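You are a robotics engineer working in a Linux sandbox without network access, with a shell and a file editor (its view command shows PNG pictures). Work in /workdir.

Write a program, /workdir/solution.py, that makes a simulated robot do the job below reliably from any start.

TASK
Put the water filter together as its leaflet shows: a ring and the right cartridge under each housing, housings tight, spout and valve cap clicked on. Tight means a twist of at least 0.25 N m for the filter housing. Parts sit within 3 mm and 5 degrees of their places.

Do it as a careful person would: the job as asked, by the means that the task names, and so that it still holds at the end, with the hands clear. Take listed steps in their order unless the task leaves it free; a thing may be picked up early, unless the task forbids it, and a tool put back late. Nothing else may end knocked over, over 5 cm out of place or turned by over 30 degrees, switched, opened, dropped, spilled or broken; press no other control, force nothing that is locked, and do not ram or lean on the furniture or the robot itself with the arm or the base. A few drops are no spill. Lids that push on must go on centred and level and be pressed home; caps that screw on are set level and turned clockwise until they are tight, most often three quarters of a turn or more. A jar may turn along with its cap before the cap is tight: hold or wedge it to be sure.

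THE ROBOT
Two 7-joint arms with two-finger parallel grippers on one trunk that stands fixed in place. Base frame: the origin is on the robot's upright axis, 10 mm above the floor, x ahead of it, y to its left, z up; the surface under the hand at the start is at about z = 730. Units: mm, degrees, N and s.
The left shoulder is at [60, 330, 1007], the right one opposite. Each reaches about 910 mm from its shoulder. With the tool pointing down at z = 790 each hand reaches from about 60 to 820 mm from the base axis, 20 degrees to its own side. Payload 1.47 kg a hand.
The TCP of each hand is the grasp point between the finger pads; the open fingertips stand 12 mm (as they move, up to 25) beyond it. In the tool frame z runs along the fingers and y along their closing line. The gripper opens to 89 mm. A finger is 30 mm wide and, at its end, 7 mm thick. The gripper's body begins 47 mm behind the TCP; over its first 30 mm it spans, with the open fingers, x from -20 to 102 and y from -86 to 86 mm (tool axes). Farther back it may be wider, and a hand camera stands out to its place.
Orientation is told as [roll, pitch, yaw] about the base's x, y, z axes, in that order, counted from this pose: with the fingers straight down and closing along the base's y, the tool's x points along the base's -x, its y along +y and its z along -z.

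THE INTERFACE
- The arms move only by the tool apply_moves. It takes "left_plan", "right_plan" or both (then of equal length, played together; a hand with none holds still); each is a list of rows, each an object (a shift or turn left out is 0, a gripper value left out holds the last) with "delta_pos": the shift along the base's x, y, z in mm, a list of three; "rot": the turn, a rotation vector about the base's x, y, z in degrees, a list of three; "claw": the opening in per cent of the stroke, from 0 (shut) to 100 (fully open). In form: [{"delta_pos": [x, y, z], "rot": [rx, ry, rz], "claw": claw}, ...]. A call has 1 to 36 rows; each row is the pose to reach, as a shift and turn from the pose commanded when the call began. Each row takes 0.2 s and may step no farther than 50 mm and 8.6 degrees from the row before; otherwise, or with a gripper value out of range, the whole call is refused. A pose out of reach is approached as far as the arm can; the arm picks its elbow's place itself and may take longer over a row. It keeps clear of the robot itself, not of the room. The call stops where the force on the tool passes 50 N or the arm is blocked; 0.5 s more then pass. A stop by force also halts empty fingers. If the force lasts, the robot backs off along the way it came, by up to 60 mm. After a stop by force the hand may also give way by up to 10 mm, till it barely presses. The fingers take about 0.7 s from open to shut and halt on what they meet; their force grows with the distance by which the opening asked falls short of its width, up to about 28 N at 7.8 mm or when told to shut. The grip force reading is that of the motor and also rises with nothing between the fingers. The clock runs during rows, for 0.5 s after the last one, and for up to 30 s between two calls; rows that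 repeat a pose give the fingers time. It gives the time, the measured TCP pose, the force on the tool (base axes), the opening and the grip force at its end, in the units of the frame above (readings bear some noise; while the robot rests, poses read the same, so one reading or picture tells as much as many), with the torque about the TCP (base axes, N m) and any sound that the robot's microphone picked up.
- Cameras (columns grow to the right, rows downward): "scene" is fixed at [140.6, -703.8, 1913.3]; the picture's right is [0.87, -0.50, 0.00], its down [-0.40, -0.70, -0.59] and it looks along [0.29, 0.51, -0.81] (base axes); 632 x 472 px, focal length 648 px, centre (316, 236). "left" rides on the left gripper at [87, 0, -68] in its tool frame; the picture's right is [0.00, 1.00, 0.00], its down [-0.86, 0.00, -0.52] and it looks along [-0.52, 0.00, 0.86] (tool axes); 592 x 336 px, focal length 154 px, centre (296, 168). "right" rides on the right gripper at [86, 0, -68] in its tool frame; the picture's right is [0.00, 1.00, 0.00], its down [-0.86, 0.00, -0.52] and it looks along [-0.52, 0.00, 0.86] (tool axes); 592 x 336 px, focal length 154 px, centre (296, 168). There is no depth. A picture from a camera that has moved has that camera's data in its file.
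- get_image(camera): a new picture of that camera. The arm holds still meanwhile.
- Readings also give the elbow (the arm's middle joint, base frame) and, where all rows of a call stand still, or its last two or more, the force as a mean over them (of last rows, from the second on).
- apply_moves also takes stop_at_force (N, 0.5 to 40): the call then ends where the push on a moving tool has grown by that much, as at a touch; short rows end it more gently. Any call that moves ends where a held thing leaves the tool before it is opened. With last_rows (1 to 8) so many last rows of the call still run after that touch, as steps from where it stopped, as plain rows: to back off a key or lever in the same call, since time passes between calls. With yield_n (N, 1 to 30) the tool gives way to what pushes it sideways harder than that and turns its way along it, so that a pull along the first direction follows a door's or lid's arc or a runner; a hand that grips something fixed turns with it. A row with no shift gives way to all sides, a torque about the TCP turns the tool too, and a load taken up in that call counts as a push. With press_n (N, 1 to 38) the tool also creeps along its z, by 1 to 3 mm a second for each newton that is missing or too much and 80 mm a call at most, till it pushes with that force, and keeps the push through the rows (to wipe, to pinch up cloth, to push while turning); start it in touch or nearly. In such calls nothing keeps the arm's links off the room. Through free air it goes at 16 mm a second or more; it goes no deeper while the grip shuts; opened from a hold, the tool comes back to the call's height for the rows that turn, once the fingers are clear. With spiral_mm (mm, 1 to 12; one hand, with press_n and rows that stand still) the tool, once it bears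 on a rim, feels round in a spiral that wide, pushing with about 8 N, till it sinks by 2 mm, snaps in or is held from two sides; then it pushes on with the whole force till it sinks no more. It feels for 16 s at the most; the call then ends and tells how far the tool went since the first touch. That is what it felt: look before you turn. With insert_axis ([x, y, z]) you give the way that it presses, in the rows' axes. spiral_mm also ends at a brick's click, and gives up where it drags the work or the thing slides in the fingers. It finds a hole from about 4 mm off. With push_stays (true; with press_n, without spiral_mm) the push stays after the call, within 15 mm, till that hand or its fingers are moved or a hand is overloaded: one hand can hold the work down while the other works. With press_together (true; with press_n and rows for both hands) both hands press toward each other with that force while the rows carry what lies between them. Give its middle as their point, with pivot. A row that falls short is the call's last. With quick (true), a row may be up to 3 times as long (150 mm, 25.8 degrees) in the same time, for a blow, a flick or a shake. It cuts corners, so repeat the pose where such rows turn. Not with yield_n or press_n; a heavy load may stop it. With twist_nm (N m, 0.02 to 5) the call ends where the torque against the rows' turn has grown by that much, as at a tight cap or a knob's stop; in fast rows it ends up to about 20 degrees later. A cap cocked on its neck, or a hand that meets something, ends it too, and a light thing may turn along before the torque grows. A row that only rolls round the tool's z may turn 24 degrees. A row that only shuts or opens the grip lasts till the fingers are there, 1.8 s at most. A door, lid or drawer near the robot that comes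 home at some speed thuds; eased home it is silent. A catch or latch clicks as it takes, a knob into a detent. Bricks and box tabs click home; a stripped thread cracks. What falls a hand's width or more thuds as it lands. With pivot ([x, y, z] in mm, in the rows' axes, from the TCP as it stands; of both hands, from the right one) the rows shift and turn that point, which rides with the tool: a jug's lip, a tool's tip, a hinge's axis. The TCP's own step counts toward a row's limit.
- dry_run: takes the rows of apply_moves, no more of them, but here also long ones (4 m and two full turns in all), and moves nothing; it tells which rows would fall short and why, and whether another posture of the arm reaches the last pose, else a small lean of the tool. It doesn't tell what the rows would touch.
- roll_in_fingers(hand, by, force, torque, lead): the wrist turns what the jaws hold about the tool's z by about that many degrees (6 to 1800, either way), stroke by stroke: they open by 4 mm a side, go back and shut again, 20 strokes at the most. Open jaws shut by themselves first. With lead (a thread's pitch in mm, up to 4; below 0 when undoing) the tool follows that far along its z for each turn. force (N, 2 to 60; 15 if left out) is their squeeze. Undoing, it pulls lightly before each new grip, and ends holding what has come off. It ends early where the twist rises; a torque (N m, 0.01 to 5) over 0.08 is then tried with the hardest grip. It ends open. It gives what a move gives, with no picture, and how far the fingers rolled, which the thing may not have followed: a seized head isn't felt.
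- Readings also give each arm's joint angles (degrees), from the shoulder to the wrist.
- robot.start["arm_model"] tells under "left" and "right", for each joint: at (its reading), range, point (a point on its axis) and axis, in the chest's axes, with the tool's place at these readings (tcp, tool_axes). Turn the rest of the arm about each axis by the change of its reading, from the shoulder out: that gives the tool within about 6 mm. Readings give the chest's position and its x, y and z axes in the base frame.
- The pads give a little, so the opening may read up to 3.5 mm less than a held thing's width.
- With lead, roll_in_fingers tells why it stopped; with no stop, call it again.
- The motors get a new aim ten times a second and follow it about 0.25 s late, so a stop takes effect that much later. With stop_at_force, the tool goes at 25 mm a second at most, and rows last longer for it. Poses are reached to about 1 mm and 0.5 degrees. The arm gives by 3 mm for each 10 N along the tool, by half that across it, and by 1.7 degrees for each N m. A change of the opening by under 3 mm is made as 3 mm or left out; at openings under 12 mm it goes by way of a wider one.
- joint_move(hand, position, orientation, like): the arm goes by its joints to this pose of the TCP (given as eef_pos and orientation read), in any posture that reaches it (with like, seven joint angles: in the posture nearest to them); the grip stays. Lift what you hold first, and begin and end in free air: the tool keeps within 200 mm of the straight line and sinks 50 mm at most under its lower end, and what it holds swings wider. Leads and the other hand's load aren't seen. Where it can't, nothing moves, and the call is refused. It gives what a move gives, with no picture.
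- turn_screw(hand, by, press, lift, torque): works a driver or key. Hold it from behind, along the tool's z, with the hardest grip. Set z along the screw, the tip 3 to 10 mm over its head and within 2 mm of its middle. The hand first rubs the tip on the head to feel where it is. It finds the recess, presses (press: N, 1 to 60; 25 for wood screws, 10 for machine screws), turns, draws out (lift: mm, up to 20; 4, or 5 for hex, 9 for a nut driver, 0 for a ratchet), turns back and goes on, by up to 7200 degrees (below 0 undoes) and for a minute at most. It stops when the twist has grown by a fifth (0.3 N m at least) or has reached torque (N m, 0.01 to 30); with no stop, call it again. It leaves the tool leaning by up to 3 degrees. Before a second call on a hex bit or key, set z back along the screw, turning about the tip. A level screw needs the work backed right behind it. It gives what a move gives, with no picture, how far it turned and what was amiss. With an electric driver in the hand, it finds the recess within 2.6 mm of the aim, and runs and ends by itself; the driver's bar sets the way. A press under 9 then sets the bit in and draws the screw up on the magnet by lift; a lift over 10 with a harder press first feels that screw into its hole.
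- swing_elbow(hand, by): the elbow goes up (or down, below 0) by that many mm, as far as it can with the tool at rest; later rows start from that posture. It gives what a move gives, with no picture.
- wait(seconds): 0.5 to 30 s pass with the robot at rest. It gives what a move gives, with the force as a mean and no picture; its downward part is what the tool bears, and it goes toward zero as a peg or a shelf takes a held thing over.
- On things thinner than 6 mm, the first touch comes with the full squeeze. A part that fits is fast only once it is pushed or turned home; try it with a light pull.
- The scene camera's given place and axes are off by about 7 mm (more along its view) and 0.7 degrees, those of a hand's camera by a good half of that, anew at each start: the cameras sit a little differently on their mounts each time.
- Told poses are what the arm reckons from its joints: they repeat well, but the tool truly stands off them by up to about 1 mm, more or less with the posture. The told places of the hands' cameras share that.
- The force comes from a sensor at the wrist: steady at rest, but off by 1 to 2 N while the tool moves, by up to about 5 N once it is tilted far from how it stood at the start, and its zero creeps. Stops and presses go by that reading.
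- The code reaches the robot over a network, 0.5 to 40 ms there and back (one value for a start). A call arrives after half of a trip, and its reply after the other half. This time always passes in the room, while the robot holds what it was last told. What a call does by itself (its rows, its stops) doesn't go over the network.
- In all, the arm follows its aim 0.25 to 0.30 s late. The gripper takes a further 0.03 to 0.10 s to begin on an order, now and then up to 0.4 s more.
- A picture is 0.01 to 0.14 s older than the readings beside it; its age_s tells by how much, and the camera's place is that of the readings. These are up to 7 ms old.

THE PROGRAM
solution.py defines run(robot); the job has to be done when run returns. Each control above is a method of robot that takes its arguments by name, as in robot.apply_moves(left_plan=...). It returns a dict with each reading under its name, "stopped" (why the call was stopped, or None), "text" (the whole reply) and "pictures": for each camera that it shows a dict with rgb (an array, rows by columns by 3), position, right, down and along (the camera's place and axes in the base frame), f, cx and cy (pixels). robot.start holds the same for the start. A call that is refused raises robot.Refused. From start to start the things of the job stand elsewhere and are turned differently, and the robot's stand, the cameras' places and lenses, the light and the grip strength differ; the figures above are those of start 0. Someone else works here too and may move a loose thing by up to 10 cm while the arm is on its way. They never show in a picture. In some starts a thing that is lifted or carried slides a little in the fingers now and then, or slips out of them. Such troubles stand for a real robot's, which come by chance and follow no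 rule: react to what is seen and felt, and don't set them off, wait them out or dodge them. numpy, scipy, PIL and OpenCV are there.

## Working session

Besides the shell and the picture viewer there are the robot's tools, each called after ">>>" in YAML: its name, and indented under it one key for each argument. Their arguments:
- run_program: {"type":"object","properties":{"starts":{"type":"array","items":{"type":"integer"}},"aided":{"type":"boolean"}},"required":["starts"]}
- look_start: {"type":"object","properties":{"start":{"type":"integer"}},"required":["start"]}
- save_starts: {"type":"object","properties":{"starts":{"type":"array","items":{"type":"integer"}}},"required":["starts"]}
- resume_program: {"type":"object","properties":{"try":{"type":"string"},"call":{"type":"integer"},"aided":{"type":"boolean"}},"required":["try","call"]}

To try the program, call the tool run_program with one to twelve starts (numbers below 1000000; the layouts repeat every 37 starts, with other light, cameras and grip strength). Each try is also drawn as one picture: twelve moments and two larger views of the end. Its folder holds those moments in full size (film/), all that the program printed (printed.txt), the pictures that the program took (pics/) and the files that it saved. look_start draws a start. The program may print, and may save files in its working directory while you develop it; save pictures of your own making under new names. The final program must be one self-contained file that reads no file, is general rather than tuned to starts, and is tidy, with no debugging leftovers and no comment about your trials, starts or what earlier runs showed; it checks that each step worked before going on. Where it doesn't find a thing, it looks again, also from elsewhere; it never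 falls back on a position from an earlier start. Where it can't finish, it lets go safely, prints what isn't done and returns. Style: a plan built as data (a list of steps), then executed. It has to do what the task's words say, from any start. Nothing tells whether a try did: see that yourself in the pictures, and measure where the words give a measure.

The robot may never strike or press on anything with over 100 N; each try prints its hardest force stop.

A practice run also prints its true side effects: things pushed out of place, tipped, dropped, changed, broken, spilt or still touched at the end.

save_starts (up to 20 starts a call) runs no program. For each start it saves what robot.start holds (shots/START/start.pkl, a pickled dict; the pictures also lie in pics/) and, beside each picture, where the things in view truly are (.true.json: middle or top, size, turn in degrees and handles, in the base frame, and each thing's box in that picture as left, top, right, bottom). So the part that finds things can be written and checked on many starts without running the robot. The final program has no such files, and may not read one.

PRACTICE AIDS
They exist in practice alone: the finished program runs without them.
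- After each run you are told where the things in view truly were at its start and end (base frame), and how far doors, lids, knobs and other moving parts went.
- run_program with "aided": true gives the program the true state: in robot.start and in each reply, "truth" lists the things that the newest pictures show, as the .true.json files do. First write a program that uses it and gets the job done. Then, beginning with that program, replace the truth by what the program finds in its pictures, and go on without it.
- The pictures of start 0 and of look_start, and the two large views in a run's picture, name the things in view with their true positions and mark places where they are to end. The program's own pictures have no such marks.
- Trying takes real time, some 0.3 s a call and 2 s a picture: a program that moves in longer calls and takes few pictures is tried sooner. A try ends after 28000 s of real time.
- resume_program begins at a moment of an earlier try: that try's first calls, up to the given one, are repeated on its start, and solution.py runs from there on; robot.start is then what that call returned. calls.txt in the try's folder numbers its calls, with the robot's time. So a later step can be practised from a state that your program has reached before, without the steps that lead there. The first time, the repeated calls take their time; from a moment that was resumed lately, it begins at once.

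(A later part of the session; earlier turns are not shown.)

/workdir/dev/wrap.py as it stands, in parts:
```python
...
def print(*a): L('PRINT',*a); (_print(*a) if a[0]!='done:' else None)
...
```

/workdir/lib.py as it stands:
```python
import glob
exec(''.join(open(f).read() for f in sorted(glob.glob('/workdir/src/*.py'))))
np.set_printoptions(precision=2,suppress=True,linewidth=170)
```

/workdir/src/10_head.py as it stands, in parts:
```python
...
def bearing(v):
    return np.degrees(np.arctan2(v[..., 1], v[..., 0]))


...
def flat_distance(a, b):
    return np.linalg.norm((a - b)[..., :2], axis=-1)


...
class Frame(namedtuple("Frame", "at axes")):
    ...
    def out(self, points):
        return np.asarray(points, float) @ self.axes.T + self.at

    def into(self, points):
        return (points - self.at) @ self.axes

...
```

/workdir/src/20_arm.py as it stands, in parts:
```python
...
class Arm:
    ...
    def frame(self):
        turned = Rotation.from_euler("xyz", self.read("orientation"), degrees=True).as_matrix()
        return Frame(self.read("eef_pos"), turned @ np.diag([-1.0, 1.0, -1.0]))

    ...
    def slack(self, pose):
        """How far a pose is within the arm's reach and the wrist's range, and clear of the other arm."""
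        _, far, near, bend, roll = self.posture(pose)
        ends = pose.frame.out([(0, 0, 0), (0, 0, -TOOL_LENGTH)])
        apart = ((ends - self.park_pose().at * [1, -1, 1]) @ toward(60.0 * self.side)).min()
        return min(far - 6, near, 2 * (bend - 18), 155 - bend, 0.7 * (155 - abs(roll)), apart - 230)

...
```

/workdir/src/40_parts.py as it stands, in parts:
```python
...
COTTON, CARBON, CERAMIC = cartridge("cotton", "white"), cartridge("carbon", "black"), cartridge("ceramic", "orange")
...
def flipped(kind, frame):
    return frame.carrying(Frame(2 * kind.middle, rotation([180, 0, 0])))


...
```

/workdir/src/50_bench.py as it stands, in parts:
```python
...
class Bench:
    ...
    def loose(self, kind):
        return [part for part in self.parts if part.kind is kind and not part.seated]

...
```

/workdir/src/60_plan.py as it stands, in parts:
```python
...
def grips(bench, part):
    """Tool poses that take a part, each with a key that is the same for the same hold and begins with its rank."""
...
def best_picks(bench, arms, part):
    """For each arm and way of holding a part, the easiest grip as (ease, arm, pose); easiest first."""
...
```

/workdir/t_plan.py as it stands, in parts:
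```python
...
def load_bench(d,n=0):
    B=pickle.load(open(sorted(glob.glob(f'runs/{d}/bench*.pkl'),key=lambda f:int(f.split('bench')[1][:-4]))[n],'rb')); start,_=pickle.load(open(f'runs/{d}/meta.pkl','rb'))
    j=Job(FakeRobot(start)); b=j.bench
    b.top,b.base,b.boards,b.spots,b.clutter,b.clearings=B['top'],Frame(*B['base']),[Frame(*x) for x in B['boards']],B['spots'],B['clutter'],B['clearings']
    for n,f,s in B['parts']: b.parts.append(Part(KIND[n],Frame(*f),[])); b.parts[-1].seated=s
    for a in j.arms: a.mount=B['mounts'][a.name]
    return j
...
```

```bash
cd /workdir && cat src/30_view.py; for f in dev/*.py; do echo "#### $f"; wc -l $f; done; cat dev/log.py dev/wrap.py dev/d1.py lg.sh
```

```text
# ---------------------------------------------------------------- pictures

WOOD = np.array([136.0, 100.0, 67.0], np.float32)   # pictures are balanced to give the bench this colour

# Membership (0 to 1) of each colour, from u = log(R/G), v = log(B/G) and the level against the bench.
COLOURS = {
    "wood": lambda u, v, level: ramp(abs(u - 0.31), 0.17, 0.11) * ramp(abs(v + 0.40), 0.21, 0.14)
    * ramp(level, 1.7, 1.5),
    "teal": lambda u, v, level: ramp(u, -0.05, -0.25) * ramp(abs(v - 0.02), 0.22, 0.12),
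    "white": lambda u, v, level: ramp(np.hypot(u - 0.05, v + 0.06), 0.27, 0.17) * ramp(level, 0.5, 0.8),
    "black": lambda u, v, level: ramp(np.hypot(u, v), 0.36, 0.24) * ramp(level, 0.85, 0.6),
    "orange": lambda u, v, level: ramp(u, 0.40, 0.50) * ramp(v + 0.25 * u, 0.0, -0.12),
    "red": lambda u, v, level: ramp(u + 2 * np.minimum(v, 0), 0.02, 0.25),
    "blue": lambda u, v, level: ramp(v + 0.2 * u, 0.12, 0.28) * ramp(v - u, 0.1, 0.25) * ramp(level, 0.08, 0.16),
    "tint": lambda u, v, level: ramp(v + 0.45 * u, -0.15, -0.06) * ramp(level, 0.25, 0.45)
    * ramp(v - u + 0.25 * ramp(level, 1.6, 1.3), -0.12, 0.03),
    "shade": lambda u, v, level: ramp(level * np.exp(v), 0.0, 2.0),
    "grey": lambda u, v, level: ramp(np.hypot(u - 0.08, v + 0.08), 0.32, 0.2),
    "hollow": lambda u, v, level: ramp(cv2.morphologyEx(np.log(level) + v, cv2.MORPH_BLACKHAT, np.ones((27, 27))),
                                       0.1, 0.5),
}
COLOURS["chrome"] = COLOURS["grey"]


class View:
    """A hand camera's picture, with the state of the hand when it was taken."""

    def __init__(self, arm, picture):
        self.arm, self.tool, self.gap = arm, arm.frame, arm.gap
        self.told = Frame(np.array(picture["position"], float),
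                          np.array([picture["right"], picture["down"], picture["along"]], float).T)
        self.focal, self.centre = picture["f"], np.array([picture["cx"], picture["cy"]]) - 0.5
        self.rgb = picture["rgb"].astype(np.float32) + 4
        red, green, blue = cv2.split(cv2.blur(self.rgb, (5, 5)))
        bench = (abs(np.log(red / green) - 0.31) < 0.14) & (abs(np.log(blue / green) + 0.41) < 0.14)
        self.rgb *= WOOD / np.median(self.rgb[bench], axis=0) if bench.sum() > 1500 else 1
        self.layers = {"rgb": self.rgb, "open": self.unhidden()}

    def camera(self, mount=None):
        mount = self.arm.mount if mount is None else mount
        return self.told.carrying(Frame(mount[:3], rotation(mount[3:])))

    def project(self, points, mount=None):
        local = self.camera(mount).into(points)
        return local[..., :2] / np.maximum(local[..., 2:], 1.0) * self.focal + self.centre

    def unhidden(self):
        """1 where the hand itself is not in the picture."""
        mask = np.ones(self.rgb.shape[:2], np.uint8)
        for corners in self.project(self.tool.out(box_corners(hand_boxes(self.gap)[:9]))):
            cv2.fillConvexPoly(mask, cv2.convexHull(np.round(corners).astype(np.int32)), 0)
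        margin = 3 if self.arm.mount.any() else 21
        return cv2.erode(mask, np.ones((margin, margin), np.uint8)).astype(np.float32)

    def cover(self, parts):
        """Make the layer "bare": 1 where neither the hand nor any of these parts is in the picture."""
        mask = np.ones(self.rgb.shape[:2], np.uint8)
        for part in parts:
            points = part.frame.out(part.kind.surface)
            depth = self.camera().into(points)[:, 2].min()
            pixels = np.round(self.project(points)).astype(np.int32)
            if depth > 25 and part.kind.thin:
                cv2.polylines(mask, [pixels], part.kind is RING, 0, int(13 * self.focal / depth) + 1)
            elif depth > 25:
                cv2.fillConvexPoly(mask, cv2.convexHull(pixels), 0)
        self.layers["bare"] = self.layers["open"] * cv2.erode(mask, np.ones((3, 3), np.uint8))

    def layer(self, name):
        if name not in self.layers:
            red, green, blue = cv2.split(cv2.GaussianBlur(self.rgb, (0, 0), 0.7))
            self.layers[name] = COLOURS[name](np.log(red / green), np.log(blue / green), green / WOOD[1])
        return self.layers[name]

    def sample(self, name, pixels):
        """A layer's values at pixels of any array shape; 0 outside the picture."""
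        image, flat = self.layer(name), pixels.reshape(-1, 2)
        grid = np.resize(np.clip(flat, -9, 9999), (len(flat) // 512 + 1, 512, 2)).astype(np.float32)
        values = cv2.remap(image, grid, None, cv2.INTER_LINEAR).reshape(-1, *image.shape[2:])
        return values[:len(flat)].reshape(pixels.shape[:-1] + image.shape[2:])

    def stands_out(self, colour, inner, outer):
        """How far inner pixels have a colour that outer ones lack; chrome, a mirror, shows mostly by contrast."""
        by_colour = self.sample(colour, inner) - 0.7 * self.sample(colour, outer)
        if colour != "chrome":
            return by_colour
        inside, beside, beyond = (np.log(self.sample("rgb", p) + 12) for p in (inner, outer, 2 * outer - inner))
        opposite = np.roll(beside, beside.shape[1] // 2, axis=1)
        at_edge, *round_it = ramp(np.linalg.norm([inside, beyond, opposite] - beside, axis=-1), 0.06, 0.4)
        return np.maximum(at_edge - 0.9 * np.maximum(*round_it), -0.05) * (0.7 + 0.5 * by_colour) + 0.25 * by_colour


def evidence(views, colour, points):
    """The mean membership of points in a colour, over the views that show them."""
    total = seen = 0.0
    for view in views:
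        pixels = view.project(points)
        weight = view.sample("open", pixels)
        total, seen = total + weight * view.sample(colour, pixels), seen + weight
    return total / np.maximum(seen, 1.0)


def grid(xs, ys, z):
    return np.stack(np.broadcast_arrays(xs[:, None], ys[None, :], z), axis=-1).astype(float)


# ---------------------------------------------------------------- shapes
# outline(eyes) takes camera places (n, 3) in the shape's own frame.  It gives points on the
# silhouette (n, k, 3), their outward normals square to the line of sight, and which of them count.

def sight_normals(points, tangents, outward, eyes):
    normals = unit(np.cross(tangents, points - eyes[:, None]))
    return normals * np.sign((normals * outward).sum(-1, keepdims=True))


class Slab:
    """A flat block with rounded edges that stands on z = 0."""

    def __init__(self, colour, back, front, width, height, fillet):
        self.colour, self.height, self.fillet = colour, height, fillet
        self.middle, self.size = np.array([(back + front) / 2, 0, 0]), np.array([front - back, width])
        xs, ys = np.arange(back + 14, front - 13, 8.0), np.arange(12 - width / 2, width / 2 - 11, 4.0)
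        self.rim = np.array([(x, s * width / 2, 0) for s in (1, -1) for x in xs]
                            + [(x, y, 0) for x in (front, back) for y in ys])
        self.outward = np.repeat(toward(np.array([90.0, -90, 0, 180])), [len(xs)] * 2 + [len(ys)] * 2, 0)

    def outline(self, eyes):
        side_shows = ((eyes[:, None] - self.rim) * self.outward).sum(-1) > 0
        z = np.where(side_shows, self.fillet, self.height - self.fillet)
        core = self.rim - self.fillet * self.outward + z[..., None] * UP
        normals = sight_normals(core, np.cross(UP, self.outward), self.outward, eyes)
        return core + self.fillet * normals, normals, np.ones(z.shape, bool)

    def outside(self, points):
        """The level distance of points from the footprint; below 0 within it."""
        beyond = abs(points - self.middle)[..., :2] - self.size / 2
        return np.linalg.norm(np.maximum(beyond, 0), axis=-1) + np.minimum(beyond.max(-1), 0)


class Drum:
    """A cylinder about the z axis, whose upper edge may be rounded off by a bevel."""

    def __init__(self, colour, radius, low, high, ends=(-1, 1), bevel=0.0, weight=1.0):
        self.colour, self.radius, self.low, self.high = colour, radius, low, high
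        self.ends, self.bevel, self.weight = ends, bevel, weight

    def outline(self, eyes):
        radial, pieces = toward(np.arange(0, 360, 10.0)), []
        wall_shows = eyes @ radial.T > self.radius
        for end in self.ends:
            z, bevel = (self.high, self.bevel) if end > 0 else (self.low, 0.0)
            core = (self.radius - bevel) * radial + (z - bevel) * UP
            normals = sight_normals(core, np.cross(UP, radial), radial + end * UP, eyes)
            pieces.append((core + bevel * normals, normals, wall_shows != (end * (eyes[:, 2:] - z) > 0)))
        away = np.linalg.norm(eyes[:, :2], axis=1)
        spread = np.degrees(np.arccos(self.radius / np.maximum(away, self.radius)))
        heights = np.arange(self.low + 2, self.high - self.bevel - 1, 4.0)[:, None] * UP
        for side in (1, -1):
            normals = toward(bearing(eyes) + side * spread)[:, None] + 0 * heights
            counts = np.broadcast_to(away[:, None] > 1.5 * self.radius, normals.shape[:2])
            pieces.append((self.radius * normals + heights, normals, counts))
        return [np.concatenate(piece, axis=1) for piece in zip(*pieces)]

    def distance(self, points):
        beyond = np.stack([np.linalg.norm(points[..., :2], axis=-1) - self.radius,
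                           np.maximum(self.low - points[..., 2], points[..., 2] - self.high)], axis=-1)
        return np.linalg.norm(np.maximum(beyond, 0), axis=-1) + np.minimum(beyond.max(-1), 0)

    @cached_property
    def surface(self):
        heights = np.linspace(self.low, self.high, 2 + int(self.high - self.low) // 16)
        return np.concatenate([self.radius * toward(np.arange(0, 360, 30.0)) + z * UP for z in heights])


class Tube:
    """A round section along a curve."""

    def __init__(self, colour, radius, curve, weight=1.0):
        self.colour, self.radius, self.surface, self.weight = colour, radius, curve, weight
        self.tangents = unit(np.gradient(curve, axis=0))

    def outline(self, eyes):
        normals = unit(np.cross(self.tangents, self.surface - eyes[:, None]))
        normals = np.concatenate([normals, -normals], axis=1)
        points = np.tile(self.surface, (2, 1)) + self.radius * normals
        return points, normals, np.ones(normals.shape[:2], bool)

    def distance(self, points):
        return np.linalg.norm(points[..., None, :] - self.surface, axis=-1).min(-1) - self.radius


class Bore:
    """The dark mouth of a hole on the z axis, which faces up (1) or down (-1)."""

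    colour, weight = "hollow", 1.0

    def __init__(self, radius, z, facing):
        self.radius, self.facing, self.radial = radius, facing, toward(np.arange(0, 360, 15.0))
        self.rim = radius * self.radial + z * UP

    def outline(self, eyes):
        normals = sight_normals(self.rim, np.cross(UP, self.radial), self.radial, eyes)
        shows = self.facing * unit(eyes[:, None] - self.rim)[..., 2] > 0.35
        return np.broadcast_to(self.rim, normals.shape), normals, shows


BASE = Slab("white", -130.0, 210.0, 100.0, 32.0, 4.0)    # its origin is under the middle spigot
BOARD = Slab("teal", -140.0, 140.0, 175.0, 8.0, 0.5)


# ---------------------------------------------------------------- fitting outlines to pictures

class Edges:
    """The edges that a view shows near a shape's expected outline."""

    def __init__(self, view, shape, frame, reach):
        points, normals, counts = (a[0] for a in shape.outline(frame.into(view.camera().at)[None]))
        points, normals = points[counts], normals[counts]
        pixels = view.project(frame.out(points))
        across = view.project(frame.out(points + normals)) - pixels
        scale, across = np.linalg.norm(across, axis=1), unit(across)

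        def along(name, offsets):
            return view.sample(name, pixels[:, None] + offsets[..., None] * across[:, None])

        offsets = np.arange(-reach, reach + 0.1, 0.5)[None]
        inner = (along(shape.colour, offsets - 1) + along(shape.colour, offsets - 2)) / 2
        if isinstance(shape, Slab):
            step = inner + (along("wood", offsets + 1.5) + along("wood", offsets + 3)) / 2 - 1
        else:
            step = inner - (along(shape.colour, offsets + 1) + along(shape.colour, offsets + 2)) / 2
        free = "bare" if isinstance(shape, Slab) and "bare" in view.layers else "open"
        step *= along(free, offsets - 2) * along(free, offsets + 2)
        best = np.argmax(step - 0.2 * abs(offsets) / reach, axis=1)
        found = offsets[0, best]
        for _ in range(2):  # place the edge finely by unmixing the colours on its two sides
            rgb = along("rgb", found[:, None] + np.linspace(-2, 2, 9))
            contrast = rgb[:, :1] - rgb[:, -1:]
            share = ((rgb - rgb[:, -1:]) * contrast).sum(-1) / ((contrast ** 2).sum(-1) + 1e-3)
            found = found + np.clip(0.5 * (np.clip(share, 0, 1).sum(1) - 0.5) - 2, -1, 1)
        good = (step[np.arange(len(best)), best] > 0.45) & (scale > 0.3)
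        self.view, self.points, self.across = view, points[good], across[good]
        self.target = (pixels * across).sum(1)[good] + found[good]
        self.expected = int(((view.sample(free, pixels) > 0.9) & (scale > 0.3)).sum())

    def errors(self, frame, mount=None):
        return (self.view.project(frame.out(self.points), mount) * self.across).sum(1) - self.target


def solve(errors, start, spread):
    """Robust least squares on pixel errors, with each unknown expected within its spread of 0."""
    def residuals(x):
        e = errors(x)
        return np.concatenate([np.sign(e) * np.sqrt(np.log1p((e / 0.6) ** 2)) * 0.6, x / spread])
    return least_squares(residuals, start, x_scale=np.minimum(spread, 1.0), max_nfev=12).x


def find_slab(views, slab, table, xs, ys, yaws, avoid=(), within=np.inf):
    """The frame at which a slab's colour, with bare bench round it, fits the views best.

    It is not on a slab to avoid, and its middle is within that distance of the middle of the grid.
    """
    cell, cells = xs[1] - xs[0], grid(xs, ys, table + slab.height)
    inside, around = (evidence(views, c, cells).astype(np.float32) for c in (slab.colour, "wood"))
    for other in avoid:
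        inside[slab.outside(other.into(cells)) < 20] = 0
    span = np.arange(-200, 201, cell)
    best = (-1.0, None)
    for yaw in yaws:
        beyond = slab.outside(grid(span, span, 0.0) @ rotation(UP * yaw) + slab.middle)
        masks = (beyond < 0, (beyond > 0) & (beyond < 22))
        score = sum(cv2.filter2D(image, -1, (mask / mask.sum()).astype(np.float32), borderType=cv2.BORDER_CONSTANT)
                    for image, mask in zip((inside, around), masks))
        score *= flat_distance(cells, cells.mean((0, 1))) < within
        i, j = np.unravel_index(score.argmax(), score.shape)
        if score[i, j] > best[0]:
            best = (score[i, j], Frame.upright([xs[i], ys[j], table] - rotation(UP * yaw) @ slab.middle, yaw))
    return best[1] if best[0] > 0.85 else None


def reverse(slab, frame):
    return frame.carrying(Frame.upright(2 * slab.middle, 180.0))


def calibrate(arms, views, slabs):
    """Fit the cameras' mounts, the bench's height and the (slab, frame) pairs to all views at once."""
    def frames(x):
        return [frame.nudged([x[1 + 3 * i], x[2 + 3 * i], x[0], 0, 0, x[3 + 3 * i]])
                for i, (_, frame) in enumerate(slabs)]

    def mounts(x):
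        return dict(zip(arms, x[1 + 3 * len(slabs):].reshape(-1, 6)))

    def errors(x):
        placed, mounted = frames(x), mounts(x)
        return np.concatenate([e.errors(placed[i], mounted[e.view.arm]) for i, e in edges])

    spread = np.array([30.0] + [30, 30, 10] * len(slabs) + [4, 4, 8, 0.6, 0.6, 0.6] * len(arms))
    x = np.zeros(len(spread))
    for reach in (14, 10, 6, 3, 2):
        edges = [(i, Edges(view, slabs[i][0], frame, reach)) for i, frame in enumerate(frames(x)) for view in views]
        x = solve(errors, x, spread)
        for arm, mount in mounts(x).items():
            arm.mount = mount
    for view in views:
        view.layers["open"] = view.unhidden()
    return frames(x), float(np.median(abs(errors(x))))


#### dev/c1.py
31 dev/c1.py
#### dev/d1.py
13 dev/d1.py
#### dev/e1.py
26 dev/e1.py
#### dev/e2.py
18 dev/e2.py
#### dev/e3.py
22 dev/e3.py
#### dev/e4.py
19 dev/e4.py
#### dev/log.py
28 dev/log.py
#### dev/p1.py
12 dev/p1.py
#### dev/s1.py
7 dev/s1.py
#### dev/wrap.py
48 dev/wrap.py
#### dev/xlib.py
49 dev/xlib.py

# ---- development logging
import pickle, time
class Spy:
    def __init__(s, robot):
        s.r=robot; s.start=robot.start; s.Refused=robot.Refused; s.meta=[]; s.n=0; s.f=open('log.txt','w'); s.truth={}; s.last=dict(robot.start)
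    def __getattr__(s, name):
        def f(**kw):
            s.n+=1
            try: r=getattr(s.r,name)(**kw)
            except s.Refused as e:
                s.f.write('%d %s REFUSED %s\n'%(s.n,name,e)); raise
            s.last.update(r)
            h=kw.get('hand') or kw.get('camera') or ('left' if 'left_plan' in kw else 'right')
            if name=='get_image':
                s.meta.append(dict(n=s.n,cam=h,tag=TAG[0],truth=r.get('truth'),read={k:v for k,v in s.last.items() if k.startswith(('left','right'))},pic={k:v for k,v in r['pictures'][h].items() if k!='rgb'}))
                pickle.dump((dict((k,v) for k,v in s.start.items() if k!='pictures'),s.meta),open('meta.pkl','wb'))
                s.f.write('%d pic %s #%d\n'%(s.n,h,len(s.meta)-1))
                if r.get('truth'): s.truth=r['truth']
            elif name=='dry_run': s.f.write('%d dry %s\n'%(s.n,r['text'][:400]))
            else:
                o={k:v for k,v in kw.items() if 'plan' not in k and k not in('hand','position','orientation','like')}
                ex=[l[:150] for l in r['text'].split('\n') if not l.startswith(('left_','right_','chest','time_s')) and 'joints allow' not in l]
                s.f.write('%d t%.0f %s %s %d %s -> %s %s F%s Tz%s g%s/%s q%s %s\n'%(s.n,r['time_s'],name[:5],h[0],len(kw.get(h+'_plan',[])),o or '',r[h+'_eef_pos'],r[h+'_orientation'],r[h+'_force'],r[h+'_wrist_torque'][2],r[h+'_finger_gap'],r[h+'_grasp_force'],[round(q) for q in r[h+'_joint angles']],ex or ''))
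            s.f.flush()
            return r
        return f
TAG=['']
NAMES={RING:'sealing ring',COTTON:'cotton cartridge',CARBON:'carbon cartridge',CERAMIC:'ceramic cartridge',HOUSING:'filter housing',CAP:'valve cap',SPOUT:'swan-neck spout'}
np.set_printoptions(precision=1,suppress=True,linewidth=200)
SPY=[None]; JOB=[None]
def L(*a): SPY[0].f.write('## '+' '.join(map(str,a))+'\n'); SPY[0].f.flush()
_print=print
def print(*a): L('PRINT',*a); (_print(*a) if a[0]!='done:' else None)
def terr(k,f):
    T=[t for t in SPY[0].truth if t['name']==NAMES[k]]
    if not T: return ''
    c=f.out(k.middle+[36*(k is SPOUT),0,0]); t=min(T,key=lambda t:np.linalg.norm(c-t['centre']))
    return 'ERR %s tilt %.1f/%s'%(c-t['centre'],f.tilt,t['tilt'])
def hook(cls,name,post=None,pre=None):
    o=getattr(cls,name)
    def f(s,*a,**k):
        old=TAG[0]; TAG[0]=name; L('>',name,pre(s,*a) if pre else '')
        try: r=o(s,*a,**k)
        finally: TAG[0]=old
        if post: L('<',name,post(s,r,*a))
        return r
    setattr(cls,name,f)
def dump(b):
    pickle.dump(dict(top=b.top,base=tuple(b.base),boards=[tuple(x) for x in b.boards],parts=[(NAMES[p.kind],tuple(p.frame),p.seated) for p in b.parts],spots=b.spots,clutter=b.clutter,clearings=b.clearings,mounts={a.name:a.mount for a in JOB[0].arms}),open('bench%d.pkl'%SPY[0].n,'wb'))
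    return [(p.kind.name[:4],p.middle.round().tolist(),round(p.frame.tilt)) for p in b.parts if not p.seated]
hook(Bench,'take_stock',lambda s,r,v:dump(s))
hook(Job,'survey',pre=lambda s,a:JOB.__setitem__(0,s))
hook(Job,'pick',lambda s,r,p,c:(s.held.at,s.held.axis*57.3),lambda s,p,c:'%s %s ease %.1f %s lean %.0f/%.0f roll %.0f/%.0f goal %s'%(p.kind.name,p.middle,c.ease,c.arm.name,c.pick.lean,c.place.lean,c.arm.posture(c.pick).roll,c.arm.posture(c.place).roll,c.goal.at))
hook(Job,'still_there',lambda s,r,p,v:(r,'%.2f'%score_of(p.kind,p.frame,[v]),terr(p.kind,p.frame)))
HB=[None]
def sl_post(s,v):
    SPY[0].meta[-1]['held']=(NAMES[s.part.kind],tuple(HB[0])); k=s.part.kind
    return (s.held.at,s.held.axis*57.3,'CHANGED %s'%(s.held.at-HB[0].at) if k is not RING and abs(s.held.at-HB[0].at).max()>.01 else '',terr(k,v.tool.carrying(s.held)))
hook(Job,'sight_load',sl_post,lambda s:HB.__setitem__(0,s.held))
hook(Bench,'follow_base',lambda s,r,v:(s.base.out([34,0,28]),'%.1f'%s.base.yaw,'share %.2f'%refine([BASE],s.base,v,s.base,[.01]*6,(2,))[1],[(t['centre'],t['yaw']) for t in SPY[0].truth if 'base' in t['name']]))
hook(Job,'is_socketed',lambda s,r:r)
hook(Job,'touch_top',lambda s,r,p:r)
hook(Job,'gauge',lambda s,r,*a:s.held.at,lambda s,*a:s.held.at)
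hook(Job,'sink',lambda s,r,*a:(r,'foot %.1f'%s.foot_height()))
hook(Job,'push_ring',pre=lambda s,p,*a:a)
hook(Job,'find_again',lambda s,r,p:(p.middle,'%.2f'%score_of(p.kind,p.frame,p.views),terr(p.kind,p.frame)))
hook(Job,'insert',lambda s,r,*a:'foot %.1f'%s.foot_height())
for n in('overview','centre','put_aside','screw','click','recover','set_down','push_home'): hook(Job,n)
_run=run
def run(robot):
    SPY[0]=Spy(robot)
    if ONLY is not None: PLAN[:]=[PLAN[i] for i in ONLY]
    if not PLAN:
        j=Job(SPY[0]); j.survey(0); return
    _run(SPY[0])

# experiment: let go of parts on the way, once for each kind in DROP
DROP=[COTTON,CARBON,CERAMIC]
_tv=Job.travel; RND=[None]
def tv(s,goal,gap=None):
    if RND[0] is None: RND[0]=np.random.default_rng(int(abs(s.link.robot.start['pictures']['left']['rgb'].sum())))
    if s.part and s.part.kind in DROP:
        DROP.remove(s.part.kind); a=s.arm
        path=path_to(s.bench,a,goal,a.gap,s.part,(s.part.kind,s.held)); rows=a.rows_to(path+[goal],42,7.5)[:36]
        n=min(len(rows)-1,RND[0].integers(2,9)); rows=rows[:n+1]; rows[n-1]['claw']=min(100,(a.gap+5)/.888)
        L('DROP',s.part.kind.name,n); a.play(rows); a.set_gap(0); raise Trouble('dropped on purpose')
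    return _tv(s,goal,gap)
Job.travel=tv
#!/bin/bash
# lg.sh run pattern nth after
f=/workdir/runs/$1/log.txt; n=$(grep -n "$2" $f | sed -n "${3:-1}p" | cut -d: -f1); sed -n "$((n-${5:-0})),$((n+${4:-14}))p" $f | grep -v '^## > \(still\|follow\)' | sed "s/'//g; s/stop_at_force/sf/; s/, /,/g" | sed "${Q:-s/ q\\[[^]]*\\]//}; s/stopped in row/STOP/; s/the force on the tool changed.*/force/; s/array//g; s/apply //" | cut -c1-${W:-230}
```

```bash
cd /workdir && ls runs | tail -20 && cat t_plan.py && cat t_drop.py && ls runs/016_start33 | head -30
```

```text
014_start13
014_start14
014_start15
014_start16
014_start19
014_start20
015_start12
015_start16
015_start19
015_start22
015_start23
015_start25
016_start1
016_start2
016_start24
016_start3
016_start31
016_start33
016_start34
016_start6
from lib import *; from data import *
import time,sys
exec(open('dev/wrap.py').read().split('\n')[0]); KIND={v:k for k,v in NAMES.items()}
def load_bench(d,n=0):
    B=pickle.load(open(sorted(glob.glob(f'runs/{d}/bench*.pkl'),key=lambda f:int(f.split('bench')[1][:-4]))[n],'rb')); start,_=pickle.load(open(f'runs/{d}/meta.pkl','rb'))
    j=Job(FakeRobot(start)); b=j.bench
    b.top,b.base,b.boards,b.spots,b.clutter,b.clearings=B['top'],Frame(*B['base']),[Frame(*x) for x in B['boards']],B['spots'],B['clutter'],B['clearings']
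    for n,f,s in B['parts']: b.parts.append(Part(KIND[n],Frame(*f),[])); b.parts[-1].seated=s
    for a in j.arms: a.mount=B['mounts'][a.name]
    return j
def simulate(j):
    b=j.bench; out=[]
    for step in PLAN:
        dp=DEPTHS[step.kind]; goal=j.seat(step,dp.rest)
        for k in range(4):
            options=[]
            for part in sorted(b.loose(step.kind),key=lambda p:p.frame.tilt):
                if part.frame.tilt<45 or not options:
                    c=next_carry(b,j.arms,part,goal,dp.hover-dp.rest); options+=[(c,part)] if c else []
            if not options: out.append(step.kind.name[:3]+' FAIL'); break
            c,part=max(options,key=lambda o:o[0].ease)
            out.append('%s %s%.0f%s %.0f'%(step.kind.name[:3],c.arm.name[0].upper(),c.pick.lean,'' if c.goal is goal else '>%.0f%s'%(c.place.lean,'rest' if c.goal.tilt<1 else 'LIE'),c.ease)+(' psi%.0f h%.0f'%(wrap(part.frame.yaw-c.pick.turn),part.frame.into(c.pick.at)[2]) if step.kind is SPOUT else ''))
            part.frame=c.goal
            if c.goal is goal: part.frame=j.seat(step,dp.home); part.seated=True; break
    return out
if __name__=='__main__':
    for d in sys.argv[1:]:
        d=d.split('/')[-1]; t=time.time(); j=load_bench(d); o=simulate(j); print(d[4:],len(j.bench.parts),'%.0fs'%(time.time()-t),'|'.join(o),flush=True)
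def setup(d,n=0):
    j=load_bench(d,n); start,M,arms,mk=views_of(d,globals())
    for a in j.arms: arms[a.name].mount=a.mount
    return j,j.bench,start,M,mk
def true_base(T,top=None):
    t=[t for t in T if 'base' in t['name']][0]; f=Frame.upright(t['centre'],t['yaw']); return Frame(f.out([-34,0,-28]),f.axes)
import sys; args=sys.argv[1:]; sys.argv=sys.argv[:1]
from t_plan import *
from multiprocessing import Pool
P=list(PLAN)
def case(d,k,seed):
    rng=np.random.default_rng(seed); j=load_bench(d); b=j.bench
    for st in P[:k]: j.mark(st,b.loose(st.kind)[0],True)
    st=P[k]; kind=st.kind
    if not b.loose(kind): return None
    p=b.loose(kind)[0]; a,g=p.middle,j.seat(st,0).at
    while True:
        at=a+rng.uniform(0,1)*(g-a)+rng.normal(size=3)*60; at[2]=b.floor(at)
        ways=resting(kind); w=ways[rng.integers(len(ways))]
        if kind is CAP and rng.random()<.6: w=flipped(CAP,ways[0])
        f=Frame.upright(at,rng.uniform(0,360)).carrying(w)
        if kind.distance(f.into(np.concatenate([b.obstacles(p),b.clutter]))).min()>-0.1 and (f.out(kind.surface)[:,2]-b.floor(f.out(kind.surface))).min()>-1 and flat_distance(b.clutter,at).min()>50 and flat_distance(b.spots,at).min()<10: break
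    p.frame=f; return j,p,st
def one(a):
    c=case(*a)
    if not c: return a,['none'],0,''
    j,p,st=c; info='%s tilt %.0f floor %.0f base %.0f'%(p.middle.round(),p.frame.tilt,j.bench.floor(p.middle)-j.bench.top,BASE.outside(j.bench.base.into(p.middle)))
    PLAN[:]=[st]; t=time.time(); return a,simulate(j),time.time()-t,info
if __name__=='__main__':
    D=sorted({f.split('/')[1] for f in glob.glob('runs/01[0-3]*/bench*.pkl')})
    for k in map(int,args):
        R=Pool(2).map(one,[(d,k,100*i+s) for i,d in enumerate(D) for s in range(2)],1)
        bad=[r for r in R if 'FAIL' in r[1][-1] or '>' in r[1][-1]]
        print(P[k].title,'fail',len(bad),'of',len(R),'time max %.0f mean %.0f'%(max(r[2] for r in R),np.mean([r[2] for r in R])),'stages',np.bincount([len(r[1]) for r in R]))
        for r in bad: print('  ',r[0],r[1],'%.0f'%r[2],r[3])
bench118.pkl
bench133.pkl
bench36.pkl
bench59.pkl
bench85.pkl
calls.txt
film
film.png
log.txt
meta.pkl
pics
printed.txt
solution.py
```

View /workdir/runs/016_start33/film.png

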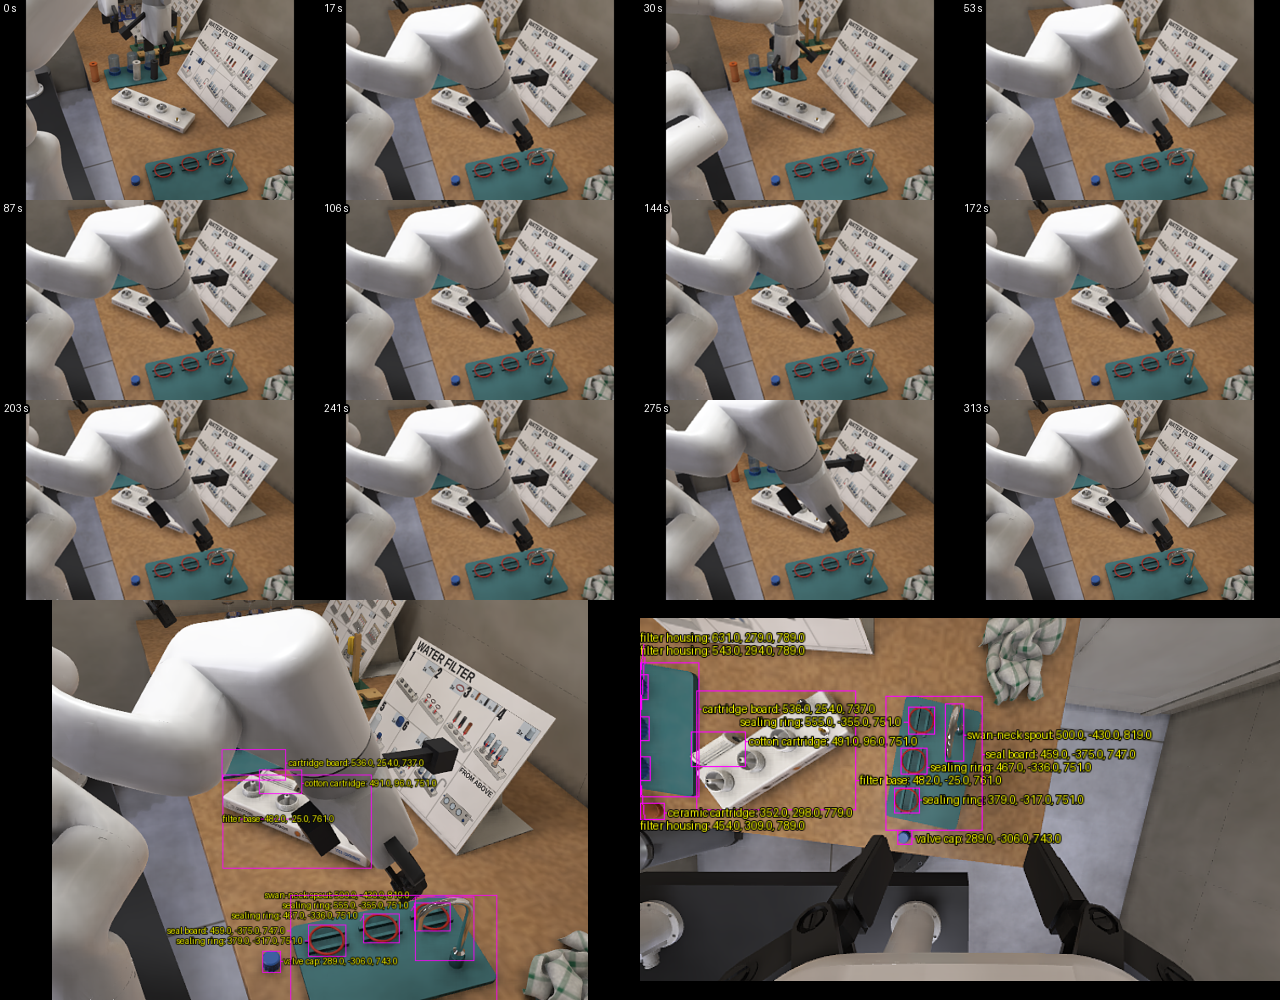

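```bash
cd /workdir && for s in 1 31 33 3; do echo == $s; cat runs/016_start$s/printed.txt | cut -c1-150 | head -20; done
```

```text
== 1
cotton cartridge on spigot 1: dropped on purpose
carbon cartridge on spigot 2: dropped on purpose
carbon cartridge on spigot 2: no carbon cartridge can be taken
carbon cartridge on spigot 2: no carbon cartridge can be taken
carbon cartridge on spigot 2: no carbon cartridge can be taken
carbon cartridge on spigot 2: no carbon cartridge can be taken
carbon cartridge on spigot 2: no carbon cartridge can be taken
not done: carbon cartridge on spigot 2; ceramic cartridge on spigot 3
== 31
cotton cartridge on spigot 1: dropped on purpose
cotton cartridge on spigot 1: dropped on purpose
cotton cartridge on spigot 1: dropped on purpose
cotton cartridge on spigot 1: no cotton cartridge can be taken
cotton cartridge on spigot 1: no cotton cartridge can be taken
cotton cartridge on spigot 1: no cotton cartridge can be taken
cotton cartridge on spigot 1: no cotton cartridge can be taken
not done: cotton cartridge on spigot 1; carbon cartridge on spigot 2; ceramic cartridge on spigot 3
== 33
cotton cartridge on spigot 1: dropped on purpose
cotton cartridge on spigot 1: dropped on purpose
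cotton cartridge on spigot 1: no cotton cartridge can be taken
cotton cartridge on spigot 1: no cotton cartridge can be taken
cotton cartridge on spigot 1: no cotton cartridge can be taken
cotton cartridge on spigot 1: no cotton cartridge can be taken
not done: cotton cartridge on spigot 1; carbon cartridge on spigot 2; ceramic cartridge on spigot 3
== 3
cotton cartridge on spigot 1: dropped on purpose
cotton cartridge on spigot 1: the fingers missed the cotton cartridge
cotton cartridge on spigot 1: the cotton cartridge has moved
cotton cartridge on spigot 1: the cotton cartridge is not where it was
cotton cartridge on spigot 1: the cotton cartridge has moved
carbon cartridge on spigot 2: dropped on purpose
ceramic cartridge on spigot 3: dropped on purpose
```

```bash
cd /workdir && export OMP_NUM_THREADS=1 && cat lib.py data.py ed.py && cat > t_x.py <<'E'
import sys; sys.argv=sys.argv[:1]
from t_plan import *
for d,k in (('016_start1',CARBON),('016_start31',COTTON),('016_start33',COTTON)):
    j=load_bench(d,-1); b=j.bench; p=b.loose(k)[0]
    print(d,p.middle,p.frame.tilt,bearing(p.frame.axis),'base',b.base.into(p.frame.out([[0,0,0],[0,0,92]])).round().tolist(),'clutter',flat_distance(b.clutter,p.middle).min())
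    for f in (p.frame,flipped(k,p.frame)):
        p.frame=f; P=best_picks(b,j.arms,p); print('  picks',len(P),[(round(e,1),a.name,round(q.lean)) for e,a,q in P[:6]], 'slack',max(a.slack(q) for a in j.arms for _,q in grips(b,p)))
E
python t_x.py
```

```text
import glob
exec(''.join(open(f).read() for f in sorted(glob.glob('/workdir/src/*.py'))))
np.set_printoptions(precision=2,suppress=True,linewidth=170)
import pickle,cv2,glob,numpy as np
def load_run(d):
    start,meta=pickle.load(open(f'runs/{d}/meta.pkl','rb'))
    fs=sorted(f for f in glob.glob(f'runs/{d}/pics/*.png') if '/000_' not in f)
    fs.sort(key=lambda f:int(f.split('/')[-1].split('_')[0]))
    fs=fs[len(fs)-len(meta):]
    for m,f in zip(meta,fs):
        assert m['cam'] in f
        m['pic']['rgb']=cv2.imread(f)[...,::-1].copy(); m['file']=f
    if not meta[-1]['read']:
        import re; last={}; by={m['n']:m for m in meta}
        for l in open(f'runs/{d}/log.txt'):
            q=re.search(r' ([lr]) \d+ .*-> (\[.*?\]) (\[.*?\]) F.* g([\d.]+)/',l)
            if q: h={'l':'left','r':'right'}[q[1]]; last.update({h+'_eef_pos':eval(q[2]),h+'_orientation':eval(q[3]),h+'_finger_gap':float(q[4])})
            if int(l.split()[0]) in by: by[int(l.split()[0])]['read']=dict(last)
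    return start,meta
class FakeRobot:
    def __init__(s,start): s.start=start
def views_of(d,G,tags=None):
    start,M=load_run(d); link=G['Link'](FakeRobot(start)); arms={n:G['Arm'](link,n) for n in('left','right')}
    def mk(m):
        link.last={**link.last,**m['read']}; v=G['View'](arms[m['cam']],m['pic']); v.tag=m['tag']; v.truth=m['truth']; v.raw=m['pic']['rgb']; return v
    return start,M,arms,mk
def sub(f,a,b,end=None):
    p='/workdir/src/'+f+'.py' if '/' not in f else '/workdir/'+f; s=open(p).read()
    assert s.count(a)==1,(f,a,s.count(a))
    i=s.index(a); j=s.index(end,i+len(a)) if end else i+len(a)
    open(p,'w').write(s[:i]+b+s[j:])
016_start1 [778.44 241.82 767.28] 102.57549531780617 80.94723063886462 base [[-147.0, 187.0, 29.0], [-236.0, 190.0, 9.0]] clutter 91.65430912567572
  picks 0 [] slack -5.023319069540207
  picks 0 [] slack -4.989704588377208
016_start31 [558.47  74.09 765.08] 89.65403056339467 150.62429967336448 base [[-164.0, 23.0, 18.0], [-149.0, -68.0, 19.0]] clutter 194.2352857735081
  picks 0 [] slack 90.6088685187214
  picks 0 [] slack 77.13450852149288
016_start33 [489.96  95.33 750.84] 90.12516203272544 119.77538623447376 base [[-19.0, 68.0, 19.0], [-111.0, 69.0, 19.0]] clutter 91.59510602215973
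  picks 0 [] slack 86.03267660701819
  picks 0 [] slack 79.27788120364703
```

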